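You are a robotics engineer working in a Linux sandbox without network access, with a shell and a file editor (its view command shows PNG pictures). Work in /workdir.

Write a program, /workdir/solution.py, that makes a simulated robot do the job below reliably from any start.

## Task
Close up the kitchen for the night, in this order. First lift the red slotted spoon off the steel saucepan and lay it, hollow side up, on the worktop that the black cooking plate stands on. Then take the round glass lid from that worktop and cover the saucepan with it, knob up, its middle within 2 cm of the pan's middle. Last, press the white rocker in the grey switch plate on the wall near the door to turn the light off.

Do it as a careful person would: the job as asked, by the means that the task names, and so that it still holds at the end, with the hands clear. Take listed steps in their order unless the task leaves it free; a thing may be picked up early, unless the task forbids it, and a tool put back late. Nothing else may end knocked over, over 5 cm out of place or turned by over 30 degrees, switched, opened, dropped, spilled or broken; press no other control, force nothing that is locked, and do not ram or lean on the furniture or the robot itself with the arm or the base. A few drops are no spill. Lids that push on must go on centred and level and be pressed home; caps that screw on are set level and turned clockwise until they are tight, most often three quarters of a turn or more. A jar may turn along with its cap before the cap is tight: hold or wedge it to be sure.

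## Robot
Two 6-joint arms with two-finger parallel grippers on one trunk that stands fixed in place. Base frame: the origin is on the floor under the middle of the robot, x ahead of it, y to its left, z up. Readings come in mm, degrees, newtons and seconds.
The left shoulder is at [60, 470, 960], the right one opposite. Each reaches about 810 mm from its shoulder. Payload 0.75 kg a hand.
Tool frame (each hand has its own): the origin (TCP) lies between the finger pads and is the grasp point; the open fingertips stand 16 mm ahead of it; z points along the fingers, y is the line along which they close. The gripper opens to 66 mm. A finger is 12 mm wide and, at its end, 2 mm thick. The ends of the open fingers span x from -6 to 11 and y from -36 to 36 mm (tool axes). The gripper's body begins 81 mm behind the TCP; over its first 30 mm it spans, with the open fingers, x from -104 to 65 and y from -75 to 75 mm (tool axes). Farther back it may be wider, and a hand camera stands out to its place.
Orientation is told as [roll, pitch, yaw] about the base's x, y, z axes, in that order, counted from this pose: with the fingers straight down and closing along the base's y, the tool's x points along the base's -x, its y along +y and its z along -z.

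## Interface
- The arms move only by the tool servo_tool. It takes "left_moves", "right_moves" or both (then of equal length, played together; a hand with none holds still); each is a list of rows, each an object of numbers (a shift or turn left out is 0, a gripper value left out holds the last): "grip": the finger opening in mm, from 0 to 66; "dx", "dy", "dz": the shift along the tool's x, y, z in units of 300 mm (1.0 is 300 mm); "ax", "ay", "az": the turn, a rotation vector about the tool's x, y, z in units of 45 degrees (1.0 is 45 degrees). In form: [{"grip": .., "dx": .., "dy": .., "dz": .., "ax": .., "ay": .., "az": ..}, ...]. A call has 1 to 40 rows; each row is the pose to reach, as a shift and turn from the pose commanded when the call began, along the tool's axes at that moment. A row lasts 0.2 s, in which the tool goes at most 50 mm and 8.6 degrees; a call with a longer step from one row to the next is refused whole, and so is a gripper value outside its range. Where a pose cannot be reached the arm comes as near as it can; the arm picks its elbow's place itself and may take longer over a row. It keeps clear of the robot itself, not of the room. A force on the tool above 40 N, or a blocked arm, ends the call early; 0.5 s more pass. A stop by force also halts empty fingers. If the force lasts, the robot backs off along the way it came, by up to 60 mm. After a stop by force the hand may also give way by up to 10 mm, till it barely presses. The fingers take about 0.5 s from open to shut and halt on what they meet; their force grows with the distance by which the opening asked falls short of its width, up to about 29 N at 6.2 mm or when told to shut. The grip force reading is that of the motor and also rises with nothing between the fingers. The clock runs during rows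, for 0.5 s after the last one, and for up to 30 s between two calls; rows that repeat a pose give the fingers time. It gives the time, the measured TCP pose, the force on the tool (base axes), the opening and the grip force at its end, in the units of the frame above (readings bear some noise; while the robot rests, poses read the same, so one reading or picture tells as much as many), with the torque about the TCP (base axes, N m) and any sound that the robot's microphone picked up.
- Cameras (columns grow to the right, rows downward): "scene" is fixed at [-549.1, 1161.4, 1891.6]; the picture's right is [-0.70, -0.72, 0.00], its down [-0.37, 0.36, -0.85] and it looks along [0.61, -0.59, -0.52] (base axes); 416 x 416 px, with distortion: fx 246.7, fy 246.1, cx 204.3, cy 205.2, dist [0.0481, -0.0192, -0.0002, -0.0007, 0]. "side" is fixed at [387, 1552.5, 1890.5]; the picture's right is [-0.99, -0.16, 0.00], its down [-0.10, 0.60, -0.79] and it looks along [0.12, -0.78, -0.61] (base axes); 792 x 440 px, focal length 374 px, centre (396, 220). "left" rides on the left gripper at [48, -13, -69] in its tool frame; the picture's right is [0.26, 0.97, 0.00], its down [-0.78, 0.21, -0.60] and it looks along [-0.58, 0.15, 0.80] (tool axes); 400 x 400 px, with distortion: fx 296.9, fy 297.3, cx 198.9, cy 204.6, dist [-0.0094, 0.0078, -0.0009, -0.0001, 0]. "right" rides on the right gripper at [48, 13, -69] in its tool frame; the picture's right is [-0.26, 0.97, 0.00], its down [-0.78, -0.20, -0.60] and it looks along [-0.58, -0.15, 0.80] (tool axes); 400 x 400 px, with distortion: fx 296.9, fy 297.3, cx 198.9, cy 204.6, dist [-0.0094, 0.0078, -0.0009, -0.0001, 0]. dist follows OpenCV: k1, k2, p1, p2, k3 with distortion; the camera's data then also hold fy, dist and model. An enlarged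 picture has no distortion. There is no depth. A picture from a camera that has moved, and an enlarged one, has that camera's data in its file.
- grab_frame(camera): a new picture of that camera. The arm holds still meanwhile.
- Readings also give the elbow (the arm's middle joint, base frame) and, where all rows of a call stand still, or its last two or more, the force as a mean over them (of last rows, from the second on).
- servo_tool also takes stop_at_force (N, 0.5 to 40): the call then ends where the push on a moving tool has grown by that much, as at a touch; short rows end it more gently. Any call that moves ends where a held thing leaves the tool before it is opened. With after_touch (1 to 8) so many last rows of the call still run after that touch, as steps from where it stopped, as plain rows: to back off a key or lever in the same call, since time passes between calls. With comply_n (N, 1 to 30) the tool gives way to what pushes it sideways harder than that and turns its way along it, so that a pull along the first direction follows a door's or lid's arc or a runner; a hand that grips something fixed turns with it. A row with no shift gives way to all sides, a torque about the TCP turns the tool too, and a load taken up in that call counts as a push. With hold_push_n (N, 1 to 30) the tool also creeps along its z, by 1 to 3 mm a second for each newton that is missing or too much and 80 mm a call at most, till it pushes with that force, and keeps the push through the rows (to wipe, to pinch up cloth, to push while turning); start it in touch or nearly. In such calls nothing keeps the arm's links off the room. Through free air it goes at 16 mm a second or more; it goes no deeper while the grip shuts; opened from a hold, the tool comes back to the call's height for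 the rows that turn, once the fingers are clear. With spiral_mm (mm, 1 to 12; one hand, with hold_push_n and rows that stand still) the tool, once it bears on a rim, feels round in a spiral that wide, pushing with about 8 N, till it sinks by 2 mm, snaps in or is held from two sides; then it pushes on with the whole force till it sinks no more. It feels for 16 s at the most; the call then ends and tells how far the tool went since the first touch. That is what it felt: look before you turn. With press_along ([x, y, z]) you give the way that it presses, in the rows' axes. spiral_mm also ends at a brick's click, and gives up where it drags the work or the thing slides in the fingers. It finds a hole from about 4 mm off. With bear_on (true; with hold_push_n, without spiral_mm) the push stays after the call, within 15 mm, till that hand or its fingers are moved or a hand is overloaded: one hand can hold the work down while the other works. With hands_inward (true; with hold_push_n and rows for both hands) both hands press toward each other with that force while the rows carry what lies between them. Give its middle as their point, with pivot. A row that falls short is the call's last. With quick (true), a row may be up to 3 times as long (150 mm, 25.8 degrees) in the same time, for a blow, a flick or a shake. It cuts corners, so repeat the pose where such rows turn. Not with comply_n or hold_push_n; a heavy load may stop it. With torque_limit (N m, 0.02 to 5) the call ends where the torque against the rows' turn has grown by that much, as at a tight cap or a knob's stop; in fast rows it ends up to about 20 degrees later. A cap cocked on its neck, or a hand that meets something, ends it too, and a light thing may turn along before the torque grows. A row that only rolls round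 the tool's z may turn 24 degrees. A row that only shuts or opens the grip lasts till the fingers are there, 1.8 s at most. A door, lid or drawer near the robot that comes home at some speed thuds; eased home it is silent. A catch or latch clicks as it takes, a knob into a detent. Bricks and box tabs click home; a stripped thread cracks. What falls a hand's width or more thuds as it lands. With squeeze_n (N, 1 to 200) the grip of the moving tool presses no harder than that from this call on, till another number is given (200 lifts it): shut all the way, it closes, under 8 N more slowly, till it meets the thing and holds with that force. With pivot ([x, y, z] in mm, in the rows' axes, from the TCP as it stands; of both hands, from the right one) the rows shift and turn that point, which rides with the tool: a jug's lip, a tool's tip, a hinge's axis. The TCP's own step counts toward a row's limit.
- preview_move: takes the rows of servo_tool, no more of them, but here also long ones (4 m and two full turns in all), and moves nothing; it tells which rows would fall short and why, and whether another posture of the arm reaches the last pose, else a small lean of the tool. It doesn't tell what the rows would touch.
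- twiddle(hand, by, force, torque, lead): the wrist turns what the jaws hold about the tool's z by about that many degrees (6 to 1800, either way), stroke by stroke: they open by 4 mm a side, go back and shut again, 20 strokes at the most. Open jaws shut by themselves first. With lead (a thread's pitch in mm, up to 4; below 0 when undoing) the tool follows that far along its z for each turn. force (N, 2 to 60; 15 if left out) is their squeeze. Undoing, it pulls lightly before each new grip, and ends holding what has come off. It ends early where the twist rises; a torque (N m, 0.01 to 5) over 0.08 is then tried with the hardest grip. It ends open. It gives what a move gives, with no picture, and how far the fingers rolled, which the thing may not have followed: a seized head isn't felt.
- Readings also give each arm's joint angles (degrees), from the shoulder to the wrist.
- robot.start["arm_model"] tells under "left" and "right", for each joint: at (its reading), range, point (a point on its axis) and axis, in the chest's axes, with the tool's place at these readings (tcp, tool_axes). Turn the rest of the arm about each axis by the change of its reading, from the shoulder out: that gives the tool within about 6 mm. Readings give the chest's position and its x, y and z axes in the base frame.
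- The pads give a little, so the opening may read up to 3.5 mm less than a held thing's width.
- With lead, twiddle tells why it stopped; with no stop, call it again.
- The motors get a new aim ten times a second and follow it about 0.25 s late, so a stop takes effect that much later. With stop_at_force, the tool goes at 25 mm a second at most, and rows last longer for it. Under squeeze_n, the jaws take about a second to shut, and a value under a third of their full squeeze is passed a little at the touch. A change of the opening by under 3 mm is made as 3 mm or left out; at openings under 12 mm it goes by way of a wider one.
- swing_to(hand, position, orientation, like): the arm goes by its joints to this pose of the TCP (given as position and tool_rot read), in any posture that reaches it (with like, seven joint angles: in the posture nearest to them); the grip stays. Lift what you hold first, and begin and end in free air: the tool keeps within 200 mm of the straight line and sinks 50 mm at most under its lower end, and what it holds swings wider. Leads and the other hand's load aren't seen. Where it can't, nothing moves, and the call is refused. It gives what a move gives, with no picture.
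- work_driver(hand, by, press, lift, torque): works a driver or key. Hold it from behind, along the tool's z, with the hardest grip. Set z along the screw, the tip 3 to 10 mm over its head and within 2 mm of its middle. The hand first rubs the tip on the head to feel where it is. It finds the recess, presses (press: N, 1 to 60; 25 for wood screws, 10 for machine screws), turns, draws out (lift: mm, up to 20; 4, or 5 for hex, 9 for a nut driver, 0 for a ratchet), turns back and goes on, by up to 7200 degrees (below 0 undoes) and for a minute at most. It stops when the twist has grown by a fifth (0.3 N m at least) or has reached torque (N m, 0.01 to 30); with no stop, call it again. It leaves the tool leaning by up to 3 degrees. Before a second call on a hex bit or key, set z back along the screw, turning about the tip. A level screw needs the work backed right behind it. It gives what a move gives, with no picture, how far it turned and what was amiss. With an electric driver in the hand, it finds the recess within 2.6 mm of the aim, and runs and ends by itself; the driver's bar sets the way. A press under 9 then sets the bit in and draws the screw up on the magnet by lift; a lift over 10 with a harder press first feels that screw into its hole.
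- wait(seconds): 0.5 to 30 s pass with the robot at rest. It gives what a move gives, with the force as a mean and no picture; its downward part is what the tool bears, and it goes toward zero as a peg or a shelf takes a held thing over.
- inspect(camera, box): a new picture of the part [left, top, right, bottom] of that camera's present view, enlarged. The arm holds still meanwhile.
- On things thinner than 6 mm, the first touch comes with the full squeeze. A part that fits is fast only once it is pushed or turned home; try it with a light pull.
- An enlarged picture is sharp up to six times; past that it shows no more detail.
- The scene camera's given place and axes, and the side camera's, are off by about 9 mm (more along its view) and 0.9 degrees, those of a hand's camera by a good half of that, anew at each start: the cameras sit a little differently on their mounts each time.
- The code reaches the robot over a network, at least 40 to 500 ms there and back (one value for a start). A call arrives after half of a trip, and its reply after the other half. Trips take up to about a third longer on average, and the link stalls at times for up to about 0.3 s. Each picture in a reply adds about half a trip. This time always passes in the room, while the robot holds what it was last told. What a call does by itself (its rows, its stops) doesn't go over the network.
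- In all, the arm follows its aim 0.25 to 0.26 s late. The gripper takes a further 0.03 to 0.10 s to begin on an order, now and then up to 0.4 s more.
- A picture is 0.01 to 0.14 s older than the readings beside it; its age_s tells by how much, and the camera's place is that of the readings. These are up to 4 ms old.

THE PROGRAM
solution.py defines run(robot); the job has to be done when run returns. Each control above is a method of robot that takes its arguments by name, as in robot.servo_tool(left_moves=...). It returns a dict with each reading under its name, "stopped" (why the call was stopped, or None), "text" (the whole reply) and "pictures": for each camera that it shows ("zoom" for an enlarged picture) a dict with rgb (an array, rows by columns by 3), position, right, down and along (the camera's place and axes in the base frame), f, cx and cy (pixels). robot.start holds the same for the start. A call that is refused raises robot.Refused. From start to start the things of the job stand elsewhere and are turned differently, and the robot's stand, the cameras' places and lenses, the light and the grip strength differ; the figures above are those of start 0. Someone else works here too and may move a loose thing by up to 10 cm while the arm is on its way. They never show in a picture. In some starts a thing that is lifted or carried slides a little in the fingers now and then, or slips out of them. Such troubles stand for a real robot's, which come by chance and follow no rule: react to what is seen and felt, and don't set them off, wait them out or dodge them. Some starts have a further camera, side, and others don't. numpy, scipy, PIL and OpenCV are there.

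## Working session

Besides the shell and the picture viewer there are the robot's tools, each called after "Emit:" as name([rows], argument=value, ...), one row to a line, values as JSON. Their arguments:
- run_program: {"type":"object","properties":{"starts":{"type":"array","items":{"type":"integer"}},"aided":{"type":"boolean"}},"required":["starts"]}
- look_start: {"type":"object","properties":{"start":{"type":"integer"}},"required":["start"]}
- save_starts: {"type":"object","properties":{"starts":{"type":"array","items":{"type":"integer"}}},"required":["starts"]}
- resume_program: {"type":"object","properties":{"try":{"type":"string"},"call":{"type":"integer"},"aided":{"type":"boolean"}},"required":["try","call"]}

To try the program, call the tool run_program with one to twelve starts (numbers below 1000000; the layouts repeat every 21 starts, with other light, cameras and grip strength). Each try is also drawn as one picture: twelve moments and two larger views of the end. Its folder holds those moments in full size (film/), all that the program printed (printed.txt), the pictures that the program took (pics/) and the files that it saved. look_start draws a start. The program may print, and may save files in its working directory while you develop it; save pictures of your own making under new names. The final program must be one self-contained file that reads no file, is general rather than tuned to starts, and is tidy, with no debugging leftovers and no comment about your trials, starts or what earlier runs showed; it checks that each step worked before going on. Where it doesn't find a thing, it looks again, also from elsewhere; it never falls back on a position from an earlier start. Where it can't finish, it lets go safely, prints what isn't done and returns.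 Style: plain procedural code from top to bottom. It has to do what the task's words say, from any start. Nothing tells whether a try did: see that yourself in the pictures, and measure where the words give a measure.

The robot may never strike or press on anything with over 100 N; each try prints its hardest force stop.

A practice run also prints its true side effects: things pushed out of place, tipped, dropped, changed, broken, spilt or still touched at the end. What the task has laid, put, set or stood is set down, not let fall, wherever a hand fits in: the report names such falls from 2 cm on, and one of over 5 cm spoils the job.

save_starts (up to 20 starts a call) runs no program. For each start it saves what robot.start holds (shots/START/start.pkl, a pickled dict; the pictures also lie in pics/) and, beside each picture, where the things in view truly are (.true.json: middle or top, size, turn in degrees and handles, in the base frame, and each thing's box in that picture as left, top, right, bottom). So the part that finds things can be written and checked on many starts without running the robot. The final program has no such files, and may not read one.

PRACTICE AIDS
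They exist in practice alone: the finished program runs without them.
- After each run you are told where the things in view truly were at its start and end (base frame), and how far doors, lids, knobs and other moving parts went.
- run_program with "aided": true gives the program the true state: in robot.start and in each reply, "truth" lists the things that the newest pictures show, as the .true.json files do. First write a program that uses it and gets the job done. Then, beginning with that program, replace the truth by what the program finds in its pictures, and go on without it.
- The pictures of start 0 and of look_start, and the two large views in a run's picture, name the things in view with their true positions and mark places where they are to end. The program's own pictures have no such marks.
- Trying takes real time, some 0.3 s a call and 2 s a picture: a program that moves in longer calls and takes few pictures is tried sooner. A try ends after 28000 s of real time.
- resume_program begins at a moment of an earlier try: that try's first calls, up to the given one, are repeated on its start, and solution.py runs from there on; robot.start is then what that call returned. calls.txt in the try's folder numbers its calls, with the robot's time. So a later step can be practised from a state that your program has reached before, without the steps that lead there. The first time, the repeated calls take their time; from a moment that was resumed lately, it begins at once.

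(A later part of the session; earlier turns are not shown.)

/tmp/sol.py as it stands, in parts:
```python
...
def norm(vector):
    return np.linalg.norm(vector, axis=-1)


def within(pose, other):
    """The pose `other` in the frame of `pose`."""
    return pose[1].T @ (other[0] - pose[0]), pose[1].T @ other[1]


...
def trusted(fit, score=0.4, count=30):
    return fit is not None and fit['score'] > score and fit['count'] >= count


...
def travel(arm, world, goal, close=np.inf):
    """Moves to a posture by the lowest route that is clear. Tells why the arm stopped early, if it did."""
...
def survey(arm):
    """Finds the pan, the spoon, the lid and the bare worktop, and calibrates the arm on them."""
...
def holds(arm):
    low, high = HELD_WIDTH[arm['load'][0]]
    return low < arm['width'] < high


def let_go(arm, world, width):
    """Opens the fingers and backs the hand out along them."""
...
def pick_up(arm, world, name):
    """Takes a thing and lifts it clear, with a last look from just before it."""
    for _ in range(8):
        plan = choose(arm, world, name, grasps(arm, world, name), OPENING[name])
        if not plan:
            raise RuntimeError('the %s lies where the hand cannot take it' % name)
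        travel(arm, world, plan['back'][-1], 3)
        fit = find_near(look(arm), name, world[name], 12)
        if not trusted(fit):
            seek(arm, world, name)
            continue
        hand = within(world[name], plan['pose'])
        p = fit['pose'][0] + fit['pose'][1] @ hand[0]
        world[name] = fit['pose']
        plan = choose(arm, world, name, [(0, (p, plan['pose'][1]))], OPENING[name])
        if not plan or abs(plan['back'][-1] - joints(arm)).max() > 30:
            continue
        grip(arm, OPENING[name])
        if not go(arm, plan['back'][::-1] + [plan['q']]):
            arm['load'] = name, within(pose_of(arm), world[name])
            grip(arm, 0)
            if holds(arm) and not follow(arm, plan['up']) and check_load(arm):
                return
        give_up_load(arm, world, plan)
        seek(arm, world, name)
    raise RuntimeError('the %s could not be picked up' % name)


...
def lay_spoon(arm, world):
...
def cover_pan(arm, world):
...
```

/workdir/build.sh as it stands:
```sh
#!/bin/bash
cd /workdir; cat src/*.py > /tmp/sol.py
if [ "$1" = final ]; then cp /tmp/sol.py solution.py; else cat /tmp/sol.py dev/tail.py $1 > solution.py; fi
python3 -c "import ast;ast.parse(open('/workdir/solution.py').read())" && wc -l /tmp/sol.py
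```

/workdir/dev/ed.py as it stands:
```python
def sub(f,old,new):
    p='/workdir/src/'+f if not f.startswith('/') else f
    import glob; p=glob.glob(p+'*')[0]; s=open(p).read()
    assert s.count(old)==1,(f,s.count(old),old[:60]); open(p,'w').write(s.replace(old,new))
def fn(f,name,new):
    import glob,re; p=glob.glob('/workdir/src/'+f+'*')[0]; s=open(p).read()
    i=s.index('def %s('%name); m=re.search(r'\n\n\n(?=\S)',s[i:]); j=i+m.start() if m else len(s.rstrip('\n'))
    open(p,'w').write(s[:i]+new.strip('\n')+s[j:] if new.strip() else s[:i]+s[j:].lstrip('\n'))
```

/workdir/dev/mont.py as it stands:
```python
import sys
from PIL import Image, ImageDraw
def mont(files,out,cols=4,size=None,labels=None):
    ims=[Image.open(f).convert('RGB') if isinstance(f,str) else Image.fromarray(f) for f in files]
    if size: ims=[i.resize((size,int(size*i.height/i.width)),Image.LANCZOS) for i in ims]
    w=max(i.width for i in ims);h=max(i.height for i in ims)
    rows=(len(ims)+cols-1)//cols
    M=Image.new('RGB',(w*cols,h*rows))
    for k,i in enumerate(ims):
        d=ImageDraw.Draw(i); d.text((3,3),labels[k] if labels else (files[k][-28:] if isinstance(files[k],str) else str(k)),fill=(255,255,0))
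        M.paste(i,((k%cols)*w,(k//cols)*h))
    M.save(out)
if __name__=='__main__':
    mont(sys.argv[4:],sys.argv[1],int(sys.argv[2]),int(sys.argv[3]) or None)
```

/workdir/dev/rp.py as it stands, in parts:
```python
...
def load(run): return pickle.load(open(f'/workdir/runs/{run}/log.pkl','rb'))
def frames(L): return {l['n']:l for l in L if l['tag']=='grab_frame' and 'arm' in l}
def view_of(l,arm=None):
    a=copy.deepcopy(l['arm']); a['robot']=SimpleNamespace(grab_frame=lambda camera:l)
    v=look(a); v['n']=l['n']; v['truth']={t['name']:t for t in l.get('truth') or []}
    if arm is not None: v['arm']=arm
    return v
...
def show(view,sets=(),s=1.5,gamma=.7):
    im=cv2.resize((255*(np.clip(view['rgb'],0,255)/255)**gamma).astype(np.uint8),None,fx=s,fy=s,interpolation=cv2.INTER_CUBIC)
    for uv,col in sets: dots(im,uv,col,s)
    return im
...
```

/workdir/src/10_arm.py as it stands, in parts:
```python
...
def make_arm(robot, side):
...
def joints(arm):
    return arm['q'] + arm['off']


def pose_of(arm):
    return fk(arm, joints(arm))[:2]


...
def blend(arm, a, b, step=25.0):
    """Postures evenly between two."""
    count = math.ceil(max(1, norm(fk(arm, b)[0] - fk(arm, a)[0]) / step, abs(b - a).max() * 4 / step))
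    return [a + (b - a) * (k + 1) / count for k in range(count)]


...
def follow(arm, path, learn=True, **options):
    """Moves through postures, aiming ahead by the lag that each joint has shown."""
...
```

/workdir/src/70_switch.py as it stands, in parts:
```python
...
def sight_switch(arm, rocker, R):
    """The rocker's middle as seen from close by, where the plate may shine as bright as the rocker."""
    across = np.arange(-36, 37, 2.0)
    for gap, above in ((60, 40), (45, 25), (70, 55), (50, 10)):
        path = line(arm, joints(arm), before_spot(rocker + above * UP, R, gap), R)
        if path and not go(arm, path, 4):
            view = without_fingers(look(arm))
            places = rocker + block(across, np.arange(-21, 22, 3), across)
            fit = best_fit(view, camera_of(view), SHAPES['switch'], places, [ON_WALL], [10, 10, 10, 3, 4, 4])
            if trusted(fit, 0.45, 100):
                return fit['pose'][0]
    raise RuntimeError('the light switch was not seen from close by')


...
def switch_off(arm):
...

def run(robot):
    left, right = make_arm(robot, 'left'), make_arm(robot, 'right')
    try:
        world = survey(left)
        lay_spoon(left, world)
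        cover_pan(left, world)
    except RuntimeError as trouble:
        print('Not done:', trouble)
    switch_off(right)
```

```bash
cd /workdir; for s in 0 1 3 5 8 10 17; do echo == $s; grep -v 'refused 2 \|^grip' runs/018_start$s/trace.txt; done
```

```text
== 0
brightness 120.6
  !! refused 3 swing_to it found no way there; nothing moved [  0. -71.   0.  97.   0.  99.   0.]
rocker 8 sc0.75 n55 [9] p[  52.8 -634.8 1242. ] sl94.6 true [  50. -635. 1243.]
switch 13 sc0.74 n133 [9 8] p[  51.7 -632.9 1241.9] sl88.4 [-36. -71.   0.  98. -27.  89.  13.]
  !! call 26 None ['heard: click']
PRESS True [-0.6  2.5  1.6] [  0.5   4.4 -16.3]
brightness 0.4
== 1
brightness 133.5
  !! refused 3 swing_to it found no way there; nothing moved [  0. -71.   0.  97.   0.  99.   0.]
rocker 8 sc0.68 n39 [9] p[ -12.5 -637.1 1253.7] sl96.5 true [   0. -635. 1243.]
switch 13 sc0.75 n110 [8 7] p[  -9.1 -640.3 1252.4] sl85.4 [-38. -70.   0.  94. -38.  95.  16.]
  !! call 23 None ['heard: click']
PRESS True [0.6 7.8 0.3] [ -0.5   4.7 -17.2]
brightness 0.4
== 3
brightness 121.6
  !! refused 3 swing_to it found no way there; nothing moved [  0. -71.   0.  97.   0.  99.   0.]
rocker 8 sc0.74 n45 [9] p[  48.3 -672.8 1226. ] sl91.4 true [  50. -685. 1243.]
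switch 13 sc0.81 n172 [9 9] p[  44.6 -682.5 1237. ] sl89.7 [-25. -71.   0. 104. -40.  88.  23.]
  !! call 25 None ['heard: click']
PRESS True [-0.4  1.3  0.3] [ -4.3   3.3 -12. ]
brightness 1.0
== 5
brightness 136.6
  !! refused 3 swing_to it found no way there; nothing moved [  0. -71.   0.  97.   0.  99.   0.]
rocker 8 sc0.73 n36 [9] p[ -12.3 -726.  1240.8] sl94.0 true [   0. -735. 1243.]
  !! refused 11 swing_to it found no way there; nothing moved [ 25. -56.   0. 132. -97. 108.  74.]
switch 17 sc0.67 n110 [8 8] p[   0.5 -729.4 1250.3] sl90.8 [-15. -55.   0. 126. -98. 108.  70.]
  !! call 33 None ['heard: click']
PRESS True [ 0.3 -1.3 -0.6] [ -1.5  10.9 -10.8]
brightness 0.4
== 8
brightness 125.0
  !! refused 3 swing_to it found no way there; nothing moved [  0. -71.   0.  97.   0.  99.   0.]
rocker 8 sc0.75 n61 [9] p[  82.8 -624.3 1237.4] sl94.5 true [ 100. -635. 1243.]
switch 13 sc0.69 n115 [6 8] p[  82.1 -629.2 1243.7] sl90.5 [-40. -71.   0. 100. -19.  86.  10.]
  !! call 31 None ['heard: click']
PRESS True [ 0.9 -5.6  0.3] [ 2.   3.5 10.2]
brightness 1.0
== 10
brightness 108.9
  !! refused 3 swing_to it found no way there; nothing moved [  0. -71.   0.  97.   0.  99.   0.]
rocker 8 sc0.75 n43 [9] p[   1.8 -685.1 1241.6] sl93.8 true [   0. -685. 1243.]
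switch 13 sc0.76 n118 [9 8] p[  -1.3 -683.7 1241.9] sl86.3 [-22. -69.   0. 100. -52.  94.  26.]
  !! call 24 None ['heard: click']
PRESS True [-0.4  3.  -0.1] [ 4.3  5.5 -7.7]
brightness 0.4
== 17
brightness 106.3
  !! refused 3 swing_to it found no way there; nothing moved [  0. -71.   0.  97.   0.  99.   0.]
rocker 8 sc0.74 n39 [9] p[ 114.7 -735.6 1241.1] sl93.3 true [ 100. -735. 1243.]
  !! refused 11 swing_to it found no way there; nothing moved [ 44. -51.   0. 130. -95. 103.  78.]
switch 21 sc0.67 n113 [9 8] p[  98.8 -736.8 1225.7] sl86.7 [ -4. -51.   0. 128. -93.  95.  77.]
  !! call 37 None ['heard: click']
PRESS True [-0.7 -1.6 -1.1] [-2.2 12.9 -1.9]
brightness 0.8
```

```bash
cd /workdir; cat > /tmp/e.py <<'E'
exec(open('/workdir/dev/ed.py').read())
sub('70',"trusted(fit, 0.45, 100)","trusted(fit, 0.45, 80)")
fn('70','run','''
def run(robot):
    left, right = make_arm(robot, 'left'), make_arm(robot, 'right')
    undone = ['laying the spoon on the worktop', 'covering the pan', 'turning the light off']
    world = None
    try:
        world = survey(left)
        lay_spoon(left, world)
        undone.pop(0)
        cover_pan(left, world)
        undone.pop(0)
        switch_off(right)
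        print('Done: the spoon lies on the worktop, the lid is on the pan and the light is off.')
    except (RuntimeError, robot.Refused) as trouble:
        print('Not done: %s. Reason: %s.' % (', '.join(undone), trouble))
        if left['load']:
            give_up_load(left, world)
''')
sub('60',"""            arm['load'] = name, within(pose_of(arm), world[name])
""","""            arm['load'], arm['taken'] = (name, within(pose_of(arm), world[name])), plan
""")
sub('60',"        give_up_load(arm, world, plan)\n","        give_up_load(arm, world)\n")
fn('60','give_up_load','''
def give_up_load(arm, world):
    """Frees the hand after a failure; what it still holds goes back to where it was taken from."""
    if arm['load'] and holds(arm):
        plan = arm['taken']
        if norm(pose_of(arm)[0] - plan['pose'][0]) > 70:
            travel(arm, world, plan['up'][-1])
        follow(arm, blend(arm, joints(arm), plan['q'], 6), learn=False)
    let_go(arm, world, np.clip(arm['width'] + 18, 46, 66))
''')
E
python3 /tmp/e.py; ./build.sh; cat dev/summ.py | head -30
```

```text
1228 /tmp/sol.py
import pickle,json,glob,os,sys
import numpy as np
for s in range(int(sys.argv[1]),int(sys.argv[2])):
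    st=pickle.load(open(f'shots/{s}/start.pkl','rb'))
    th={}
    for f in glob.glob(f'shots/{s}/pics/*.true.json'):
        for t in json.load(open(f))['things']: th[t['name']]=t
    print('==',s,list(st['pictures']),'L',st['left_position'],'R',st['right_position'],'chest',st['chest position'],'scene',st['pictures']['scene']['position'],st['pictures']['scene']['f'],st['pictures']['scene']['rgb'].shape, st['pictures']['left']['f'])
    for n,t in sorted(th.items()):
        print('   ',n,{k:v for k,v in t.items() if k not in('name','box','moves','shut_open')})
```

Emit:
run_program(starts=[0,1,2,3,4,5], aided=true)

```text
start 0: the program ran to its end; ended at 210 s after 107 calls; force stops 3, the hardest at 40 N; side effects: none; picture: runs/019_start0/film.png
truly, at the start (base frame, mm): slotted spoon middle [642.0, 442.0, 1078.0], turned 40.0 degrees; right sink unit worktop top [638.0, 678.0, 910.0], turned -90.0 degrees; saucepan lid middle [544.0, 987.0, 939.0], turned 55.0 degrees; saucepan middle [577.0, 456.0, 1024.0], turned -180.0 degrees; light switch rocker middle [50.0, -635.0, 1243.0], turned to 7.0 degrees (shut -7.0, open 7.0); induction plate heat dial middle [447.0, 420.0, 947.0], turned to 210.0 degrees (shut 210.0, open 0.0); induction plate middle [623.0, 500.0, 942.0], turned -90.0 degrees
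truly, at the end (base frame, mm): slotted spoon middle [618.0, 745.0, 922.0], turned -8.0 degrees; right sink unit worktop top [638.0, 678.0, 910.0], turned -90.0 degrees; saucepan lid middle [660.0, 455.0, 1090.0], turned 4.0 degrees; saucepan middle [577.0, 454.0, 1024.0], turned -180.0 degrees; light switch rocker middle [50.0, -635.0, 1243.0], turned to -6.9 degrees (shut -7.0, open 7.0); induction plate middle [623.0, 500.0, 942.0], turned -90.0 degrees; induction plate heat dial middle [447.0, 420.0, 947.0], turned to 210.0 degrees (shut 210.0, open 0.0)
truly, parts that move: light switch rocker turns from -7 (shut) to 7 (open) degrees: 7 at the start, -6.9 to 7 on the way, -6.9 at the end; induction plate heat dial turns from 210 (shut) to 0 (open) degrees: 210 at the start, 210 to 210 on the way, 210 at the end; top sink unit drawer slides from 0 (shut) to 475 (open) mm: 0 at the start, 0 to 0 on the way, 0 at the end; second sink unit drawer slides from 0 (shut) to 475 (open) mm: 0 at the start, 0 to 0 on the way, 0 at the end
Done: the spoon lies on the worktop, the lid is on the pan and the light is off.

start 1: the program ran to its end; ended at 204 s after 92 calls; force stops 0; side effects: none; picture: runs/019_start1/film.png
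truly, at the start (base frame, mm): slotted spoon middle [660.0, 509.0, 1078.0], turned 82.0 degrees; right sink unit worktop top [588.0, 678.0, 910.0], turned -90.0 degrees; saucepan lid middle [489.0, 989.0, 939.0], turned 8.0 degrees; saucepan middle [601.0, 476.0, 1024.0], turned -138.0 degrees; light switch rocker middle [0.0, -635.0, 1243.0], turned to 7.0 degrees (shut -7.0, open 7.0); induction plate heat dial middle [397.0, 420.0, 947.0], turned to 210.0 degrees (shut 210.0, open 0.0); induction plate middle [573.0, 500.0, 942.0], turned -90.0 degrees
truly, at the end (base frame, mm): slotted spoon middle [642.0, 748.0, 922.0], turned 1.0 degrees; right sink unit worktop top [588.0, 678.0, 910.0], turned -90.0 degrees; saucepan lid middle [667.0, 532.0, 1093.0], turned -38.0 degrees; saucepan middle [601.0, 477.0, 1024.0], turned -138.0 degrees; light switch rocker middle [0.0, -635.0, 1243.0], turned to -6.9 degrees (shut -7.0, open 7.0); induction plate middle [573.0, 500.0, 942.0], turned -90.0 degrees; induction plate heat dial middle [397.0, 420.0, 947.0], turned to 210.0 degrees (shut 210.0, open 0.0); induction plate plug middle [879.0, 700.0, 1080.0], turned -90.0 degrees; induction plate cord middle [826.0, 669.0, 945.0]
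truly, parts that move: light switch rocker turns from -7 (shut) to 7 (open) degrees: 7 at the start, -6.9 to 7 on the way, -6.9 at the end; induction plate heat dial turns from 210 (shut) to 0 (open) degrees: 210 at the start, 210 to 210 on the way, 210 at the end; top sink unit drawer slides from 0 (shut) to 475 (open) mm: 0 at the start, 0 to 0 on the way, 0 at the end; second sink unit drawer slides from 0 (shut) to 475 (open) mm: 0 at the start, 0 to 0 on the way, 0 at the end
Done: the spoon lies on the worktop, the lid is on the pan and the light is off.

start 2: the program ran to its end; ended at 185 s after 89 calls; force stops 0; side effects: none; picture: runs/019_start2/film.png
truly, at the start (base frame, mm): slotted spoon middle [592.0, 418.0, 1078.0], turned 31.0 degrees; right sink unit worktop top [588.0, 678.0, 910.0], turned -90.0 degrees; saucepan lid middle [489.0, 870.0, 939.0], turned -93.0 degrees; saucepan middle [530.0, 443.0, 1024.0], turned 171.0 degrees; light switch rocker middle [0.0, -635.0, 1243.0], turned to 7.0 degrees (shut -7.0, open 7.0); induction plate heat dial middle [397.0, 420.0, 947.0], turned to 210.0 degrees (shut 210.0, open 0.0); induction plate middle [573.0, 500.0, 942.0], turned -90.0 degrees
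truly, at the end (base frame, mm): slotted spoon middle [538.0, 726.0, 922.0], turned 9.0 degrees; right sink unit worktop top [588.0, 678.0, 910.0], turned -90.0 degrees; saucepan lid middle [613.0, 430.0, 1090.0], turned -138.0 degrees; saucepan middle [530.0, 443.0, 1024.0], turned 171.0 degrees; light switch rocker middle [0.0, -635.0, 1243.0], turned to -6.9 degrees (shut -7.0, open 7.0); induction plate middle [573.0, 500.0, 942.0], turned -90.0 degrees; induction plate heat dial middle [397.0, 420.0, 947.0], turned to 210.0 degrees (shut 210.0, open 0.0)
truly, parts that move: light switch rocker turns from -7 (shut) to 7 (open) degrees: 7 at the start, -6.9 to 7 on the way, -6.9 at the end; induction plate heat dial turns from 210 (shut) to 0 (open) degrees: 210 at the start, 210 to 210 on the way, 210 at the end; top sink unit drawer slides from 0 (shut) to 475 (open) mm: 0 at the start, 0 to 0 on the way, 0 at the end; second sink unit drawer slides from 0 (shut) to 475 (open) mm: 0 at the start, 0 to 0 on the way, 0 at the end
Done: the spoon lies on the worktop, the lid is on the pan and the light is off.

start 3: the program ran to its end; ended at 224 s after 103 calls; force stops 0; side effects: none; picture: runs/019_start3/film.png
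truly, at the start (base frame, mm): slotted spoon middle [646.0, 471.0, 1078.0], turned 48.0 degrees; right sink unit worktop top [638.0, 628.0, 910.0], turned -90.0 degrees; saucepan lid middle [552.0, 905.0, 939.0], turned -23.0 degrees; saucepan middle [579.0, 477.0, 1024.0], turned -172.0 degrees; light switch rocker middle [50.0, -685.0, 1243.0], turned to 7.0 degrees (shut -7.0, open 7.0); induction plate middle [623.0, 450.0, 942.0], turned -90.0 degrees
truly, at the end (base frame, mm): slotted spoon middle [606.0, 714.0, 922.0], turned -7.0 degrees; right sink unit worktop top [638.0, 628.0, 910.0], turned -90.0 degrees; saucepan lid middle [656.0, 487.0, 1094.0], turned -62.0 degrees; saucepan middle [580.0, 477.0, 1024.0], turned -172.0 degrees; light switch rocker middle [50.0, -685.0, 1243.0], turned to -6.9 degrees (shut -7.0, open 7.0); induction plate heat dial middle [447.0, 370.0, 947.0], turned to 210.0 degrees (shut 210.0, open 0.0); induction plate middle [623.0, 450.0, 942.0], turned -90.0 degrees; top sink unit drawer middle [575.0, 571.0, 787.0], slid to 0.0 (shut 0.0, open 475.0)
truly, parts that move: light switch rocker turns from -7 (shut) to 7 (open) degrees: 7 at the start, -6.9 to 7 on the way, -6.9 at the end; induction plate heat dial turns from 210 (shut) to 0 (open) degrees: 210 at the start, 210 to 210 on the way, 210 at the end; top sink unit drawer slides from 0 (shut) to 475 (open) mm: 0 at the start, 0 to 0 on the way, 0 at the end; second sink unit drawer slides from 0 (shut) to 475 (open) mm: 0 at the start, 0 to 0 on the way, 0 at the end
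Done: the spoon lies on the worktop, the lid is on the pan and the light is off.

start 4: the program ran to its end; ended at 260 s after 115 calls; force stops 2, the hardest at 40 N; side effects: none; picture: runs/019_start4/film.png
truly, at the start (base frame, mm): slotted spoon middle [533.0, 475.0, 1078.0], turned -155.0 degrees; right sink unit worktop top [588.0, 678.0, 910.0], turned -90.0 degrees; saucepan lid middle [485.0, 988.0, 939.0], turned 100.0 degrees; saucepan middle [592.0, 444.0, 1024.0], turned -15.0 degrees; light switch rocker middle [0.0, -635.0, 1243.0], turned to 7.0 degrees (shut -7.0, open 7.0); induction plate heat dial middle [397.0, 420.0, 947.0], turned to 210.0 degrees (shut 210.0, open 0.0); induction plate middle [573.0, 500.0, 942.0], turned -90.0 degrees
truly, at the end (base frame, mm): slotted spoon middle [586.0, 725.0, 922.0], turned 2.0 degrees; right sink unit worktop top [588.0, 678.0, 910.0], turned -90.0 degrees; saucepan lid middle [511.0, 466.0, 1090.0], turned 49.0 degrees; saucepan middle [592.0, 444.0, 1024.0], turned -15.0 degrees; light switch rocker middle [0.0, -635.0, 1243.0], turned to -6.9 degrees (shut -7.0, open 7.0); induction plate heat dial middle [397.0, 420.0, 947.0], turned to 210.0 degrees (shut 210.0, open 0.0); induction plate middle [573.0, 500.0, 942.0], turned -90.0 degrees
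truly, parts that move: light switch rocker turns from -7 (shut) to 7 (open) degrees: 7 at the start, -6.9 to 7 on the way, -6.9 at the end; induction plate heat dial turns from 210 (shut) to 0 (open) degrees: 210 at the start, 210 to 210 on the way, 210 at the end; top sink unit drawer slides from 0 (shut) to 475 (open) mm: 0 at the start, 0 to 0 on the way, 0 at the end; second sink unit drawer slides from 0 (shut) to 475 (open) mm: 0 at the start, 0 to 0 on the way, 0 at the end; third sink unit drawer slides from 0 (shut) to 475 (open) mm: 0 at the start, 0 to 0 on the way, 0 at the end
Done: the spoon lies on the worktop, the lid is on the pan and the light is off.

start 5: the program ran to its end; ended at 249 s after 109 calls; force stops 0; side effects: none; picture: runs/019_start5/film.png
truly, at the start (base frame, mm): slotted spoon middle [602.0, 350.0, 1078.0], turned 45.0 degrees; right sink unit worktop top [588.0, 578.0, 910.0], turned -90.0 degrees; saucepan lid middle [421.0, 812.0, 939.0], turned 144.0 degrees; saucepan middle [536.0, 359.0, 1024.0], turned -175.0 degrees; light switch rocker middle [0.0, -735.0, 1243.0], turned to 7.0 degrees (shut -7.0, open 7.0); induction plate heat dial middle [397.0, 320.0, 947.0], turned to 210.0 degrees (shut 210.0, open 0.0); induction plate middle [573.0, 400.0, 942.0], turned -90.0 degrees; top sink unit drawer middle [525.0, 521.0, 787.0], slid to 0.0 (shut 0.0, open 475.0)
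truly, at the end (base frame, mm): slotted spoon middle [597.0, 648.0, 922.0], turned 1.0 degrees; right sink unit worktop top [588.0, 578.0, 910.0], turned -90.0 degrees; saucepan lid middle [619.0, 366.0, 1090.0], turned 96.0 degrees; saucepan middle [536.0, 359.0, 1024.0], turned -175.0 degrees; light switch rocker middle [0.0, -735.0, 1243.0], turned to -6.9 degrees (shut -7.0, open 7.0); induction plate heat dial middle [397.0, 320.0, 947.0], turned to 210.0 degrees (shut 210.0, open 0.0); induction plate middle [573.0, 400.0, 942.0], turned -90.0 degrees; top sink unit drawer middle [525.0, 521.0, 787.0], slid to 0.0 (shut 0.0, open 475.0)
truly, parts that move: light switch rocker turns from -7 (shut) to 7 (open) degrees: 7 at the start, -6.9 to 7 on the way, -6.9 at the end; induction plate heat dial turns from 210 (shut) to 0 (open) degrees: 210 at the start, 210 to 210 on the way, 210 at the end; top sink unit drawer slides from 0 (shut) to 475 (open) mm: 0 at the start, 0 to 0 on the way, 0 at the end; second sink unit drawer slides from 0 (shut) to 475 (open) mm: 0 at the start, 0 to 0 on the way, 0 at the end
Done: the spoon lies on the worktop, the lid is on the pan and the light is off.
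```

```bash
cd /workdir; cat > dev/tr.sh <<'E'
#!/bin/bash
# tr.sh run starts...
r=$1; shift
for s in "$@"; do echo "== $s"; grep -v '^cal \|^any [3579] \|refused.*swing\|^calibrated\|^bright\|^rocker\|^switch\|^PRESS\|heard: click\|^grip 66\|^grip 46' /workdir/runs/${r}_start$s/trace.txt | sed 's/np.float64//g; s/array//g; s/  */ /g; s/(the readings.*//; s/, .box.*//' | cut -c1-${W:-210}; done
E
chmod +x dev/tr.sh; dev/tr.sh 019 0 1 3 4
```

```text
== 0
world {'pan': (([ 653.4, 469.6, 1064.6]), -179), 'lid': (([532.7, 995.6, 918.6]), 0), 'spoon': (([ 636. , 454. , 1074.8]), 41)} true [([ 660., 456., 1064.]), ([544., 987., 919.]), ([ 642., 442., 1073.])] -180.0
choose spoon 1650 [ 14. 25. 0. 55. -16. 89. 54.] [ 570. 397.4 1075.5] 0.0s
near 23 spoon 12 sc0.82 n114 [5 5 8] p[ 642.6 457.9 1074.1] sl1.1 d [ 6.6 3.8 -0.7] true [ 642. 442. 1073.]
choose spoon 1 [ 14. 26. 0. 52. -16. 90. 53.] [ 576.5 401.3 1075.9] 0.0s
grip 0 -> 19.2 tcp [ 576.3 401.6 1076.8]
held 29 spoon sc0.65 n116 [4 5 9] p[-73. -0.9 26.9] sl159.8 w 19.2 change [ 8.3 -0.5 -3.7] [ 0.6 -0.2 -0.5] slant now 1.2 true tilt 1
choose spoon 401 [-32. 26. 0. 81. 11. 56. -28.] [528.9 725.2 931.2] 0.0s
held 31 spoon sc0.65 n116 [5 6 9] p[-77.8 -0.3 35.3] sl157.2 w 19.2 change [-4.7 0.6 8.4] [ 0.5 2.6 -0.2] slant now 2.2 true tilt 3
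choose spoon 445 [-39. 33. 0. 69. 19. 64. -52.] [533.3 771.1 931.5] 0.0s
held 34 spoon sc0.68 n115 [5 6 9] p[-78.8 -0.2 36.1] sl157.1 w 19.2 change [-1.1 0.1 0.7] [0.3 0.1 0. ] slant now 0.4 true tilt 4
choose spoon 449 [-39. 33. 0. 69. 20. 64. -52.] [532.1 771.2 931.6] 0.0s
grip 38 -> 38.1 tcp [530.9 771.5 928.3]
any 43 spoon sc0.95 n75 [8 7 9] p[610.6 755.6 911.7] sl9.6 OK true [618. 745. 917.] 0.8s
SPOON OK [610.6 755.6 911.7] {'name': 'slotted spoon', 'centre': [618.0, 745.0, 922.0], 'size': [324.0, 66.0, 23.0], 'yaw': -8.0, 'tilt': 16, 'foot_top_z': [901.0, 942.0], 'handles': [[515.0, 762.0, 918.0]]}
choose lid 49 [-48. 49. 0. 43. -0. 43. -0.] [531.9 994.7 963. ] 0.0s
near 47 lid 12 sc0.61 n151 [8 6 6] p[532.5 995.8 916.8] sl0.3 d [-0.3 0.1 -1.7] true [544. 987. 919.]
choose lid 1 [-48. 49. 0. 44. 0. 43. -0.] [531.7 994.5 961.2] 0.0s
grip 0 -> 39.0 tcp [531.5 994.4 961.3]
held 52 lid sc0.47 n106 [7 4 1 4] p[26.8 2.6 37.4] sl135.9 w 39.0 change [-2.8 3. 4.9] [2.5 1.2 0.1] slant now 2.4 true tilt 1
choose lid 76 [ 0. 18. 0. 65. -0. 53. 4.] [ 646.8 468.8 1117.7] 0.0s
 !! call 53 stopped in row 4 (left hand): the force on the tool passed its limit at 40 N 
held 54 lid sc0.51 n127 [6 6 1 6] p[24.7 2.9 43.9] sl135.8 w 39.0 change [-2.2 0.3 6.5] [-0.9 -0.8 -0. ] slant now 3.6 true tilt 2
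near 55 pan 12 sc0.00 n0 [0 0] p[ 644.2 460.5 1061.6] sl0.0 d [-9.1 -9.1 -3. ] true [ 660. 456. 1064.]
near 55 pan 110 sc0.00 n0 [0 0] p[ 543.4 359.6 1064.6] sl0.0 d [-110. -110. 0.] true [ 660. 456. 1064.]
 !! call 56 stopped in row 3 (left hand): the force on the tool passed its limit at 40 N 
held 57 lid sc0.56 n153 [6 6 5 5] p[22.6 3. 46.1] sl139.3 w 39.0 change [-2. 0.1 2.2] [ 2.6 -2.4 0.1] slant now 1.8 true tilt 0
near 58 pan 12 sc0.00 n0 [0 0] p[ 641.7 457.9 1058.8] sl0.0 d [-11.7 -11.7 -5.9] true [ 660. 456. 1064.]
near 58 pan 110 sc0.00 n0 [0 0] p[ 543.4 359.6 1064.6] sl0.0 d [-110. -110. 0.] true [ 660. 456. 1064.]
 !! call 59 stopped in row 4 (left hand): the force on the tool passed its limit at 40 N 
held 60 lid sc0.58 n140 [5 6 4 4] p[20. 3. 51.3] sl140.5 w 39.0 change [-2.6 -0.1 5.2] [ 0.1 -1.6 -0. ] slant now 1.1 true tilt 1
near 61 pan 12 sc0.00 n0 [0 0] p[ 642.3 458.5 1059.1] sl0.0 d [-11.1 -11.1 -5.5] true [ 660. 456. 1064.]
near 61 pan 110 sc0.00 n0 [0 0] p[ 543.4 359.6 1064.6] sl0.0 d [-110. -110. 0.] true [ 660. 456. 1064.]
choose lid 76 [ 0. 19. 0. 61. -0. 61. 1.] [ 636.1 466.8 1124.5] 0.0s
held 63 lid sc0.65 n155 [5 5 8 3] p[25.9 1. 37.7] sl141.6 w 39.0 change [ 5.9 -2. -13.6] [ 1.1 -0.5 0. ] slant now 2.4 true tilt 3
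near 64 pan 12 sc0.77 n147 [8 8] p[ 653.9 467.6 1065.6] sl0.5 d [ 0.5 -2. 0.9] true [ 660. 454. 1064.]
choose lid 76 [ 0. 23. 0. 54. -0. 64. 1.] [ 650.8 467.1 1118.7] 0.0s
held 68 lid sc0.60 n156 [3 3 8 7] p[24.7 1.3 38.1] sl140.9 w 39.0 change [-1.3 0.3 0.4] [-0.7 0.3 -0. ] slant now 1.5 true tilt 2
choose lid 76 [ 0. 22. 0. 57. -0. 62. 1.] [ 649. 466.7 1118.2] 0.0s
held 72 lid sc0.67 n148 [3 5 8 6] p[24.1 0.5 36.2] sl144.3 w 37.5 change [-0.5 -0.8 -1.9] [ 2. -2.9 0. ] slant now 3.8 true tilt 5
choose lid 76 [ 0. 26. 0. 49. -0. 69. -0.] [ 652.3 466.9 1116.6] 0.0s
any 81 lid sc0.86 n182 [8 8 7] p[ 654.6 467.5 1068.9] sl0.1 OK true [ 660. 455. 1070.] 0.4s
LID OK [ 0.8 -0.1 3.4] slant 0.1 true [0. 1. 6.] 0
grip 0 -> 0.0 tcp [ 34.6 -563. 1306.1]
== 1
world {'pan': (([ 663.7, 531.1, 1064.3]), -138), 'lid': (([493.1, 987. , 918.5]), 0), 'spoon': (([ 660. , 508.7, 1075.4]), 81)} true [([ 662.7, 531.5, 1064. ]), ([489., 989., 919.]), ([ 660., 509., 1073.])] -13
choose spoon 1650 [ 11. 35. 0. 41. -21. 82. 96.] [ 645.4 422.9 1076.3] 0.0s
near 22 spoon 12 sc0.80 n131 [5 6 8] p[ 660. 501.5 1078.3] sl1.1 d [ 0. -7.3 3. ] true [ 660. 509. 1073.]
choose spoon 1 [ 12. 36. 0. 38. -21. 84. 96.] [ 646.4 415.5 1079.6] 0.0s
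grip 0 -> 20.6 tcp [ 647.3 415.2 1075.6]
held 28 spoon sc0.51 n82 [2 7 9] p[-89.9 0.5 34.4] sl141.9 w 20.6 change [-7.8 -0.3 4.2] [9.3 0.8 0.5] slant now 8.6 true tilt 0
choose spoon 453 [-43. 49. 0. 44. 38. 93. -38.] [545.8 750.4 939.2] 0.0s
held 31 spoon sc0.56 n82 [4 5 9] p[-95.4 1.2 39.2] sl147.3 w 20.5 change [-5.5 0.7 4.8] [-8. 1.4 -0.9] slant now 8.4 true tilt 12
choose spoon 512 [-41. 44. 0. 52. 33. 83. -41.] [550.8 749.6 937.9] 0.0s
grip 38 -> 38.5 tcp [550.5 751.3 940.6]
any 40 spoon sc0.95 n115 [8 9 9] p[643.6 748.2 921. ] sl19.6 OK true [642. 748. 917.] 1.5s
SPOON OK [643.6 748.2 921. ] {'name': 'slotted spoon', 'centre': [642.0, 748.0, 922.0], 'size': [324.0, 66.0, 23.0], 'yaw': 1.0, 'tilt': 16, 'foot_top_z': [901.0, 942.0], 'handles': [[538.0, 747.0, 918.0]]}
choose lid 42 [-50. 42. 0. 53. -0. 45. 0.] [492.3 986.1 963.1] 0.0s
near 45 lid 12 sc0.60 n153 [9 6 5] p[492.6 987.8 917.4] sl0.3 d [-0.5 0.9 -1.2] true [489. 989. 919.]
choose lid 1 [-50. 42. 0. 53. 0. 45. -0.] [491.8 986.6 961.9] 0.0s
grip 0 -> 38.0 tcp [490.3 987.3 961.5]
held 52 lid sc0.51 n121 [5 4 4 4] p[25.8 -0.3 34.8] sl139.8 w 38.0 change [1.6 0.5 3. ] [-0.1 0.7 -0. ] slant now 0.7 true tilt 1
choose lid 76 [-6. 25. 0. 53. 0. 62. 1.] [ 660.9 531.5 1115. ] 0.0s
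held 54 lid sc0.58 n159 [6 6 8 3] p[26.5 -0.8 33.9] sl139.6 w 38.0 change [ 0.8 -0.5 -0.9] [-0.4 -0.1 -0. ] slant now 0.3 true tilt 1
near 55 pan 12 sc0.65 n103 [8 7] p[ 665.9 531.6 1065.1] sl0.4 d [2.2 0.5 0.8] true [ 662.7 531.5 1064. ]
choose lid 76 [-6. 26. 0. 52. 0. 62. 0.] [ 664. 532.4 1115.7] 0.0s
held 57 lid sc0.67 n160 [4 6 7 7] p[27.5 0.4 34. ] sl144.0 w 36.8 change [1. 1.2 0. ] [ 3.1 -3.2 -0. ] slant now 4.4 true tilt 5
choose lid 76 [-6. 32. 0. 39. -0. 73. -0.] [ 668.3 531.3 1116.3] 0.0s
held 60 lid sc0.60 n151 [8 6 7 3] p[29. -0.7 31.6] sl143.8 w 36.8 change [ 1.4 -1.1 -2.4] [ 0. 0.4 -0. ] slant now 1.1 true tilt 0
choose lid 76 [-6. 33. 0. 39. 0. 72. 0.] [ 670.5 532.9 1115.2] 0.0s
any 69 lid sc0.87 n198 [9 9 8] p[ 669.2 531.6 1071.5] sl1.5 OK true [ 667. 532. 1073.] 0.5s
LID OK [3.3 0. 6.4] slant 1.5 true [ 4.3 -0.5 9. ] 2
grip 0 -> 0.0 tcp [ -17.4 -563.2 1316.2]
== 3
world {'pan': (([ 668.6, 488. , 1064.6]), -173), 'lid': (([559.4, 905. , 918.5]), 0), 'spoon': (([ 652.7, 471.4, 1074.9]), 47)} true [([ 661.2, 488.6, 1064. ]), ([552., 905., 919.]), ([ 646., 471., 1073.])] -17
choose spoon 1650 [ 13. 33. 0. 41. -17. 96. 57.] [ 593.5 407.6 1075.5] 0.0s
near 22 spoon 12 sc0.83 n116 [6 5 8] p[ 659.6 477.8 1074.6] sl1.2 d [ 6.9 6.4 -0.3] true [ 646. 471. 1073.]
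choose spoon 1 [ 12. 35. 0. 37. -17. 97. 56.] [ 600.4 414. 1076.3] 0.0s
grip 0 -> 18.8 tcp [ 601. 415.5 1075.8]
held 28 spoon sc0.65 n125 [5 5 8] p[-75.2 -0.2 27.5] sl159.7 w 18.8 change [ 5.2 1. -3.2] [ 1.6 -0. 0. ] slant now 3.1 true tilt 1
choose spoon 1286 [-34. 27. 0. 79. 16. 60. -48.] [526.7 723. 931.1] 0.0s
held 31 spoon sc0.70 n129 [5 4 9] p[-67.8 -0.6 24.4] sl159.7 w 18.8 change [ 7.5 -0.4 -3.1] [ 0.4 -0. -0.2] slant now 0.2 true tilt 2
choose spoon 1240 [-33. 28. 0. 76. 16. 61. -46.] [534.7 722.1 931.2] 0.0s
grip 38 -> 37.8 tcp [535.2 724.8 930. ]
any 41 spoon sc0.95 n84 [8 8 9] p[612.4 713.7 916.4] sl2.9 OK true [606. 714. 917.] 0.6s
SPOON OK [612.4 713.7 916.4] {'name': 'slotted spoon', 'centre': [606.0, 714.0, 922.0], 'size': [324.0, 66.0, 23.0], 'yaw': -7.0, 'tilt': 0, 'foot_top_z': [910.0, 933.0], 'handles': [[503.0, 728.0, 918.0]]}
choose lid 42 [-41. 39. 0. 58. -0. 42. 0.] [558.5 904.2 963.1] 0.0s
near 46 lid 12 sc0.77 n191 [9 7 7] p[557.6 904. 918.5] sl0.2 d [-1.8 -1. -0.1] true [552. 905. 919.]
choose lid 1 [-41. 39. 0. 59. 0. 42. -0.] [556.7 903.2 963. ] 0.0s
grip 0 -> 38.2 tcp [557.1 902.5 959.8]
held 53 lid sc0.58 n162 [8 6 7 2] p[24.4 0.3 34.8] sl140.3 w 38.2 change [-1.5 -0.8 2.8] [ 0.1 -0.4 -0. ] slant now 1.9 true tilt 1
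choose lid 76 [-2. 26. 0. 52. -0. 63. -0.] [ 665. 487.5 1114.4] 0.0s
held 55 lid sc0.57 n168 [8 6 8 3] p[25.9 -0.3 32.6] sl140.5 w 38.2 change [ 1.5 -0.7 -2.2] [ 0.3 -0.1 0. ] slant now 1.1 true tilt 1
near 56 pan 12 sc0.66 n108 [7 8] p[ 668.3 488.4 1065.4] sl0.2 d [-0.2 0.4 0.8] true [ 662.2 488.6 1064. ]
choose lid 76 [-2. 27. 0. 50. 0. 64. 0.] [ 667.5 488.8 1114.6] 0.0s
held 60 lid sc0.64 n152 [6 5 5 5] p[20.5 1.7 42.9] sl140.6 w 38.2 change [-5.4 2.1 10.3] [ 0. -0.1 0. ] slant now 0.5 true tilt 1
choose lid 76 [-2. 24. 0. 53. -0. 63. 0.] [ 657. 486.3 1119.1] 0.0s
held 64 lid sc0.65 n151 [6 5 5 6] p[21. 1.5 41.9] sl140.6 w 38.2 change [ 0.5 -0.2 -1. ] [-0.1 0. 0. ] slant now 0.9 true tilt 1
choose lid 76 [-2. 24. 0. 53. -0. 63. 0.] [ 658. 486.5 1118.6] 0.0s
any 74 lid sc0.75 n150 [7 6 7] p[ 663.2 486. 1071.6] sl2.0 OK true [ 656. 487. 1074.] 0.5s
LID OK [-5.1 -2.4 6.2] slant 2.0 true [-6.2 -1.6 10. ] 3
grip 0 -> 0.0 tcp [ 34.6 -600.7 1288.4]
== 4
world {'pan': (([ 510. , 456.5, 1064.6]), -17), 'lid': (([493.8, 978.3, 918.7]), 0), 'spoon': (([ 530.1, 465.3, 1074.5]), -156)} true [([ 511.8, 465.5, 1064. ]), ([485., 988., 919.]), ([ 533., 475., 1073.])] -1
choose spoon 1650 [ 3. 14. 0. 78. -21. 53. -146.] [ 607.2 498.9 1074. ] 0.1s
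near 26 spoon 12 sc0.70 n135 [9 0 6] p[ 520.4 461.6 1076.9] sl6.4 d [-9.7 -3.7 2.4] true [ 533. 475. 1073.]
choose spoon 1 [ 4. 12. 0. 79. -21. 54. -146.] [ 597.4 495.1 1079. ] 0.0s
grip 0 -> 21.8 tcp [ 599.2 494. 1078.4]
held 32 spoon sc0.67 n130 [9 0 7] p[-72.3 1.9 -32.2] sl150.7 w 21.5 change [-6.6 3.6 21. ] [-3.9 10.5 2. ] slant now 15.3 true tilt 10
choose spoon 262 [-30. 38. 0. 62. -4. 109. 12.] [426.9 695.6 931.8] 0.0s
held 34 spoon sc0.77 n151 [9 0 8] p[-80.6 3. -17.2] sl161.4 w 21.5 change [-8.3 1.2 15. ] [9.2 8.9 1.6] slant now 12.6 true tilt 16
choose spoon 276 [-25. 42. 0. 52. -7. 103. -19.] [489.1 699. 929.4] 0.0s
held 38 spoon sc0.79 n149 [9 0 8] p[-86.8 2.9 -7.5] sl166.2 w 21.5 change [-6.2 -0.1 9.7] [-1.2 5. -0.1] slant now 6.1 true tilt 7
choose spoon 287 [-25. 43. 0. 51. -8. 98. -26.] [507.8 709.9 930.1] 0.0s
grip 38 -> 38.5 tcp [509.6 710.5 934.9]
any 48 spoon sc0.96 n86 [8 7 9] p[589.2 713.7 913.4] sl4.9 OK true [586. 725. 917.] 0.9s
SPOON OK [589.2 713.7 913.4] {'name': 'slotted spoon', 'centre': [586.0, 725.0, 922.0], 'size': [324.0, 66.0, 23.0], 'yaw': 2.0, 'tilt': 0, 'foot_top_z': [910.0, 933.0], 'handles': [[482.0, 722.0, 918.0]]}
choose lid 70 [-50. 44. 0. 47. -0. 54. -0.] [493.1 977.5 963.3] 0.0s
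near 52 lid 12 sc0.67 n179 [9 7 5] p[493.4 978.2 919.1] sl0.3 d [-0.5 -0.1 0.4] true [485. 988. 919.]
choose lid 1 [-50. 44. 0. 47. 0. 54. -0.] [492.5 977.1 963.7] 0.0s
grip 0 -> 37.7 tcp [492.2 976. 962.8]
held 59 lid sc0.56 n118 [6 5 4 3] p[23.2 0.8 38.1] sl144.7 w 37.7 change [1.9 0.8 4.4] [-0.5 0.8 -0. ] slant now 1.0 true tilt 1
choose lid 76 [ 2. -5. 0. 92. -0. 58. 1.] [ 506.9 456.1 1116.6] 0.0s
 !! call 60 stopped in row 4 (left hand): the force on the tool passed its limit at 40 N 
held 61 lid sc0.58 n130 [9 6 4 2] p[23.5 0.3 37.7] sl145.1 w 37.7 change [ 0.3 -0.5 -0.4] [-0.1 -0.8 -0. ] slant now 4.1 true tilt 4
near 62 pan 12 sc0.00 n0 [0 0] p[ 498.5 445. 1058.9] sl0.0 d [-11.5 -11.5 -5.7] true [ 511.8 465.5 1064. ]
near 62 pan 110 sc0.00 n0 [0 0] p[ 400. 346.5 1064.6] sl0.0 d [-110. -110. 0.] true [ 511.8 465.5 1064. ]
 !! call 63 stopped in row 3 (left hand): the force on the tool passed its limit at 40 N 
held 64 lid sc0.51 n101 [4 5 3 4] p[22.1 -0.6 38.2] sl145.9 w 37.7 change [-1.3 -0.9 0.4] [-1.5 -3.2 -0.1] slant now 6.6 true tilt 5
near 65 pan 12 sc0.00 n0 [0 0] p[ 499. 445.5 1059.1] sl0.0 d [-11.1 -11.1 -5.5] true [ 511.8 465.5 1064. ]
near 65 pan 110 sc0.00 n0 [0 0] p[ 400. 346.5 1064.6] sl0.0 d [-110. -110. 0.] true [ 511.8 465.5 1064. ]
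held 67 lid sc0.68 n132 [4 5 6 6] p[21.5 1. 40.1] sl146.8 w 37.7 change [-0.7 1.6 2. ] [ 3. 2.4 -0. ] slant now 3.4 true tilt 4
near 68 pan 12 sc0.56 n74 [7 7] p[ 511.3 457.4 1061. ] sl1.1 d [ 1.3 0.8 -3.6] true [ 511.8 465.5 1064. ]
choose lid 76 [ 2. -4. 0. 91. -0. 60. 0.] [ 507.3 456.5 1113.9] 0.0s
held 70 lid sc0.69 n139 [3 6 7 5] p[21.7 0.9 39.7] sl146.7 w 37.7 change [ 0.2 -0.2 -0.4] [-0.1 0.2 0. ] slant now 3.7 true tilt 4
near 71 pan 12 sc0.69 n116 [8 7] p[ 509. 457.2 1064.2] sl0.3 d [-2.3 -0.2 3.2] true [ 511.8 465.5 1064. ]
choose lid 76 [ 2. -4. 0. 91. -0. 61. 0.] [ 505.3 456.5 1116.9] 0.0s
held 75 lid sc0.67 n141 [5 5 7 4] p[22.6 0.4 38. ] sl146.4 w 37.7 change [ 0.9 -0.4 -1.7] [-0.1 0.3 0. ] slant now 2.1 true tilt 3
choose lid 76 [ 2. -4. 0. 91. -0. 60. 1.] [ 506.8 457. 1115.9] 0.0s
held 79 lid sc0.70 n137 [3 5 7 5] p[22. 0.9 39.2] sl146.8 w 37.7 change [-0.6 0.5 1.2] [ 0.2 -0.4 0. ] slant now 0.8 true tilt 1
choose lid 76 [ 2. -4. 0. 90. -0. 61. 0.] [ 505.9 456.4 1116.6] 0.0s
any 89 lid sc0.76 n154 [5 7 7] p[ 509.4 457.2 1065.7] sl0.3 OK true [ 511. 466. 1070.] 0.4s
LID OK [0.4 0. 1.5] slant 0.3 true [-0.8 0.5 6. ] 0
grip 0 -> 0.0 tcp [ -11.9 -554.8 1314.2]
```

```bash
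cd /workdir; cat > /tmp/v.py <<'E'
exec(open('/workdir/dev/rp.py').read())
ims=[]
for run,ns in (('019_start0',range(49,64)),('019_start4',range(56,67))):
    L=load(run)
    for l in L:
        if l.get('n') in ns and l['tag']=='servo_tool':
            rows=l['kw']['left_moves']
            print(l['n'],len(rows),[round(300*norm([r.get('dx',0),r.get('dy',0),r.get('dz',0)])) for r in rows[:5]],l['left_position'],l['left_joint angles'],l['left_ft_force'],l['left_ft_torque'],str(l['stopped'])[:30],l.get('heard'))
    F=frames(L)
    for n in F:
        if n in ns: ims.append(show(view_of(F[n]),s=.8))
mont(ims[:12],'/tmp/m.png',4)
E
python3 /tmp/v.py
```

```text
49 9 [1, 16, 24, 32, 40] [534.2, 994.9, 963.8] [-48.6, 48.4, 0.0, 44.0, 3.7, 41.6, 0.2] [-21.6, -23.3, -4.2] [0.23, -0.28, -0.01] None None
50 4 [0, 0, 0, 0] [534.8, 994.9, 963.9] [-48.6, 48.4, 0.0, 44.0, 3.9, 41.4, 0.0] [-2.9, -2.7, 2.9] [-0.55, 0.16, -0.08] None None
51 6 [4, 9, 13, 22, 31] [536.9, 993.5, 995.9] [-48.7, 50.2, 0.0, 34.0, 4.6, 50.9, -0.5] [-23.8, -28.2, -10.5] [0.29, -0.22, 0.02] None None
53 29 [24, 47, 70, 93, 116] [554.2, 966.5, 973.1] [-46.1, 50.0, 0.0, 37.2, 4.5, 51.2, 0.1] [-20.0, -21.8, -8.3] [0.3, -0.29, 0.06] stopped in row 4 (left hand):  None
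56 29 [34, 58, 82, 106, 130] [564.2, 947.1, 964.8] [-44.4, 49.1, 0.0, 39.9, 4.3, 51.0, 0.3] [-18.2, -16.9, -6.3] [-0.39, 0.26, -0.07] stopped in row 3 (left hand):  None
59 30 [35, 60, 85, 110, 134] [577.3, 922.6, 970.4] [-42.1, 47.4, 0.0, 41.4, 3.9, 51.9, 0.9] [-24.9, -22.0, -8.7] [0.07, -0.24, -0.04] stopped in row 4 (left hand):  None
62 26 [32, 55, 77, 100, 123] [528.0, 459.5, 1189.6] [0.5, -2.1, 0.0, 76.9, 2.1, 64.5, 0.9] [15.7, 0.5, 4.0] [-0.16, -0.43, -0.02] None None
56 1 [4] [486.1, 983.8, 957.5] [-49.7, 45.1, 0.0, 46.3, -2.6, 54.2, -1.9] [21.1, 24.2, 5.6] [-0.22, 0.16, -0.02] None None
57 4 [0, 0, 0, 0] [485.9, 983.2, 961.8] [-49.6, 44.6, 0.0, 46.6, -2.8, 54.1, -1.8] [18.3, 20.5, 7.1] [-0.32, 0.18, 0.07] None None
58 6 [8, 4, 3, 11, 20] [484.9, 983.0, 995.2] [-49.7, 45.6, 0.0, 37.9, -2.4, 62.4, -2.4] [-22.4, -26.9, -11.0] [0.3, -0.1, 0.03] None None
60 28 [29, 55, 80, 105, 130] [497.1, 957.2, 982.6] [-47.5, 44.9, 0.0, 40.6, -2.3, 64.0, -2.5] [-24.0, -25.7, -11.4] [0.32, -0.12, -0.01] stopped in row 4 (left hand):  None
63 30 [37, 62, 87, 112, 136] [501.9, 937.1, 971.1] [-45.9, 43.3, 0.0, 44.8, -2.3, 63.8, -2.6] [-20.6, -19.7, -8.4] [-0.28, 0.27, 0.0] stopped in row 3 (left hand):  None
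66 31 [38, 64, 90, 116, 141] [241.3, 471.4, 1276.4] [10.7, -40.4, 0.0, 85.8, -10.3, 99.4, 4.4] [6.0, 1.9, 9.1] [-0.06, -0.31, -0.15] None None
```

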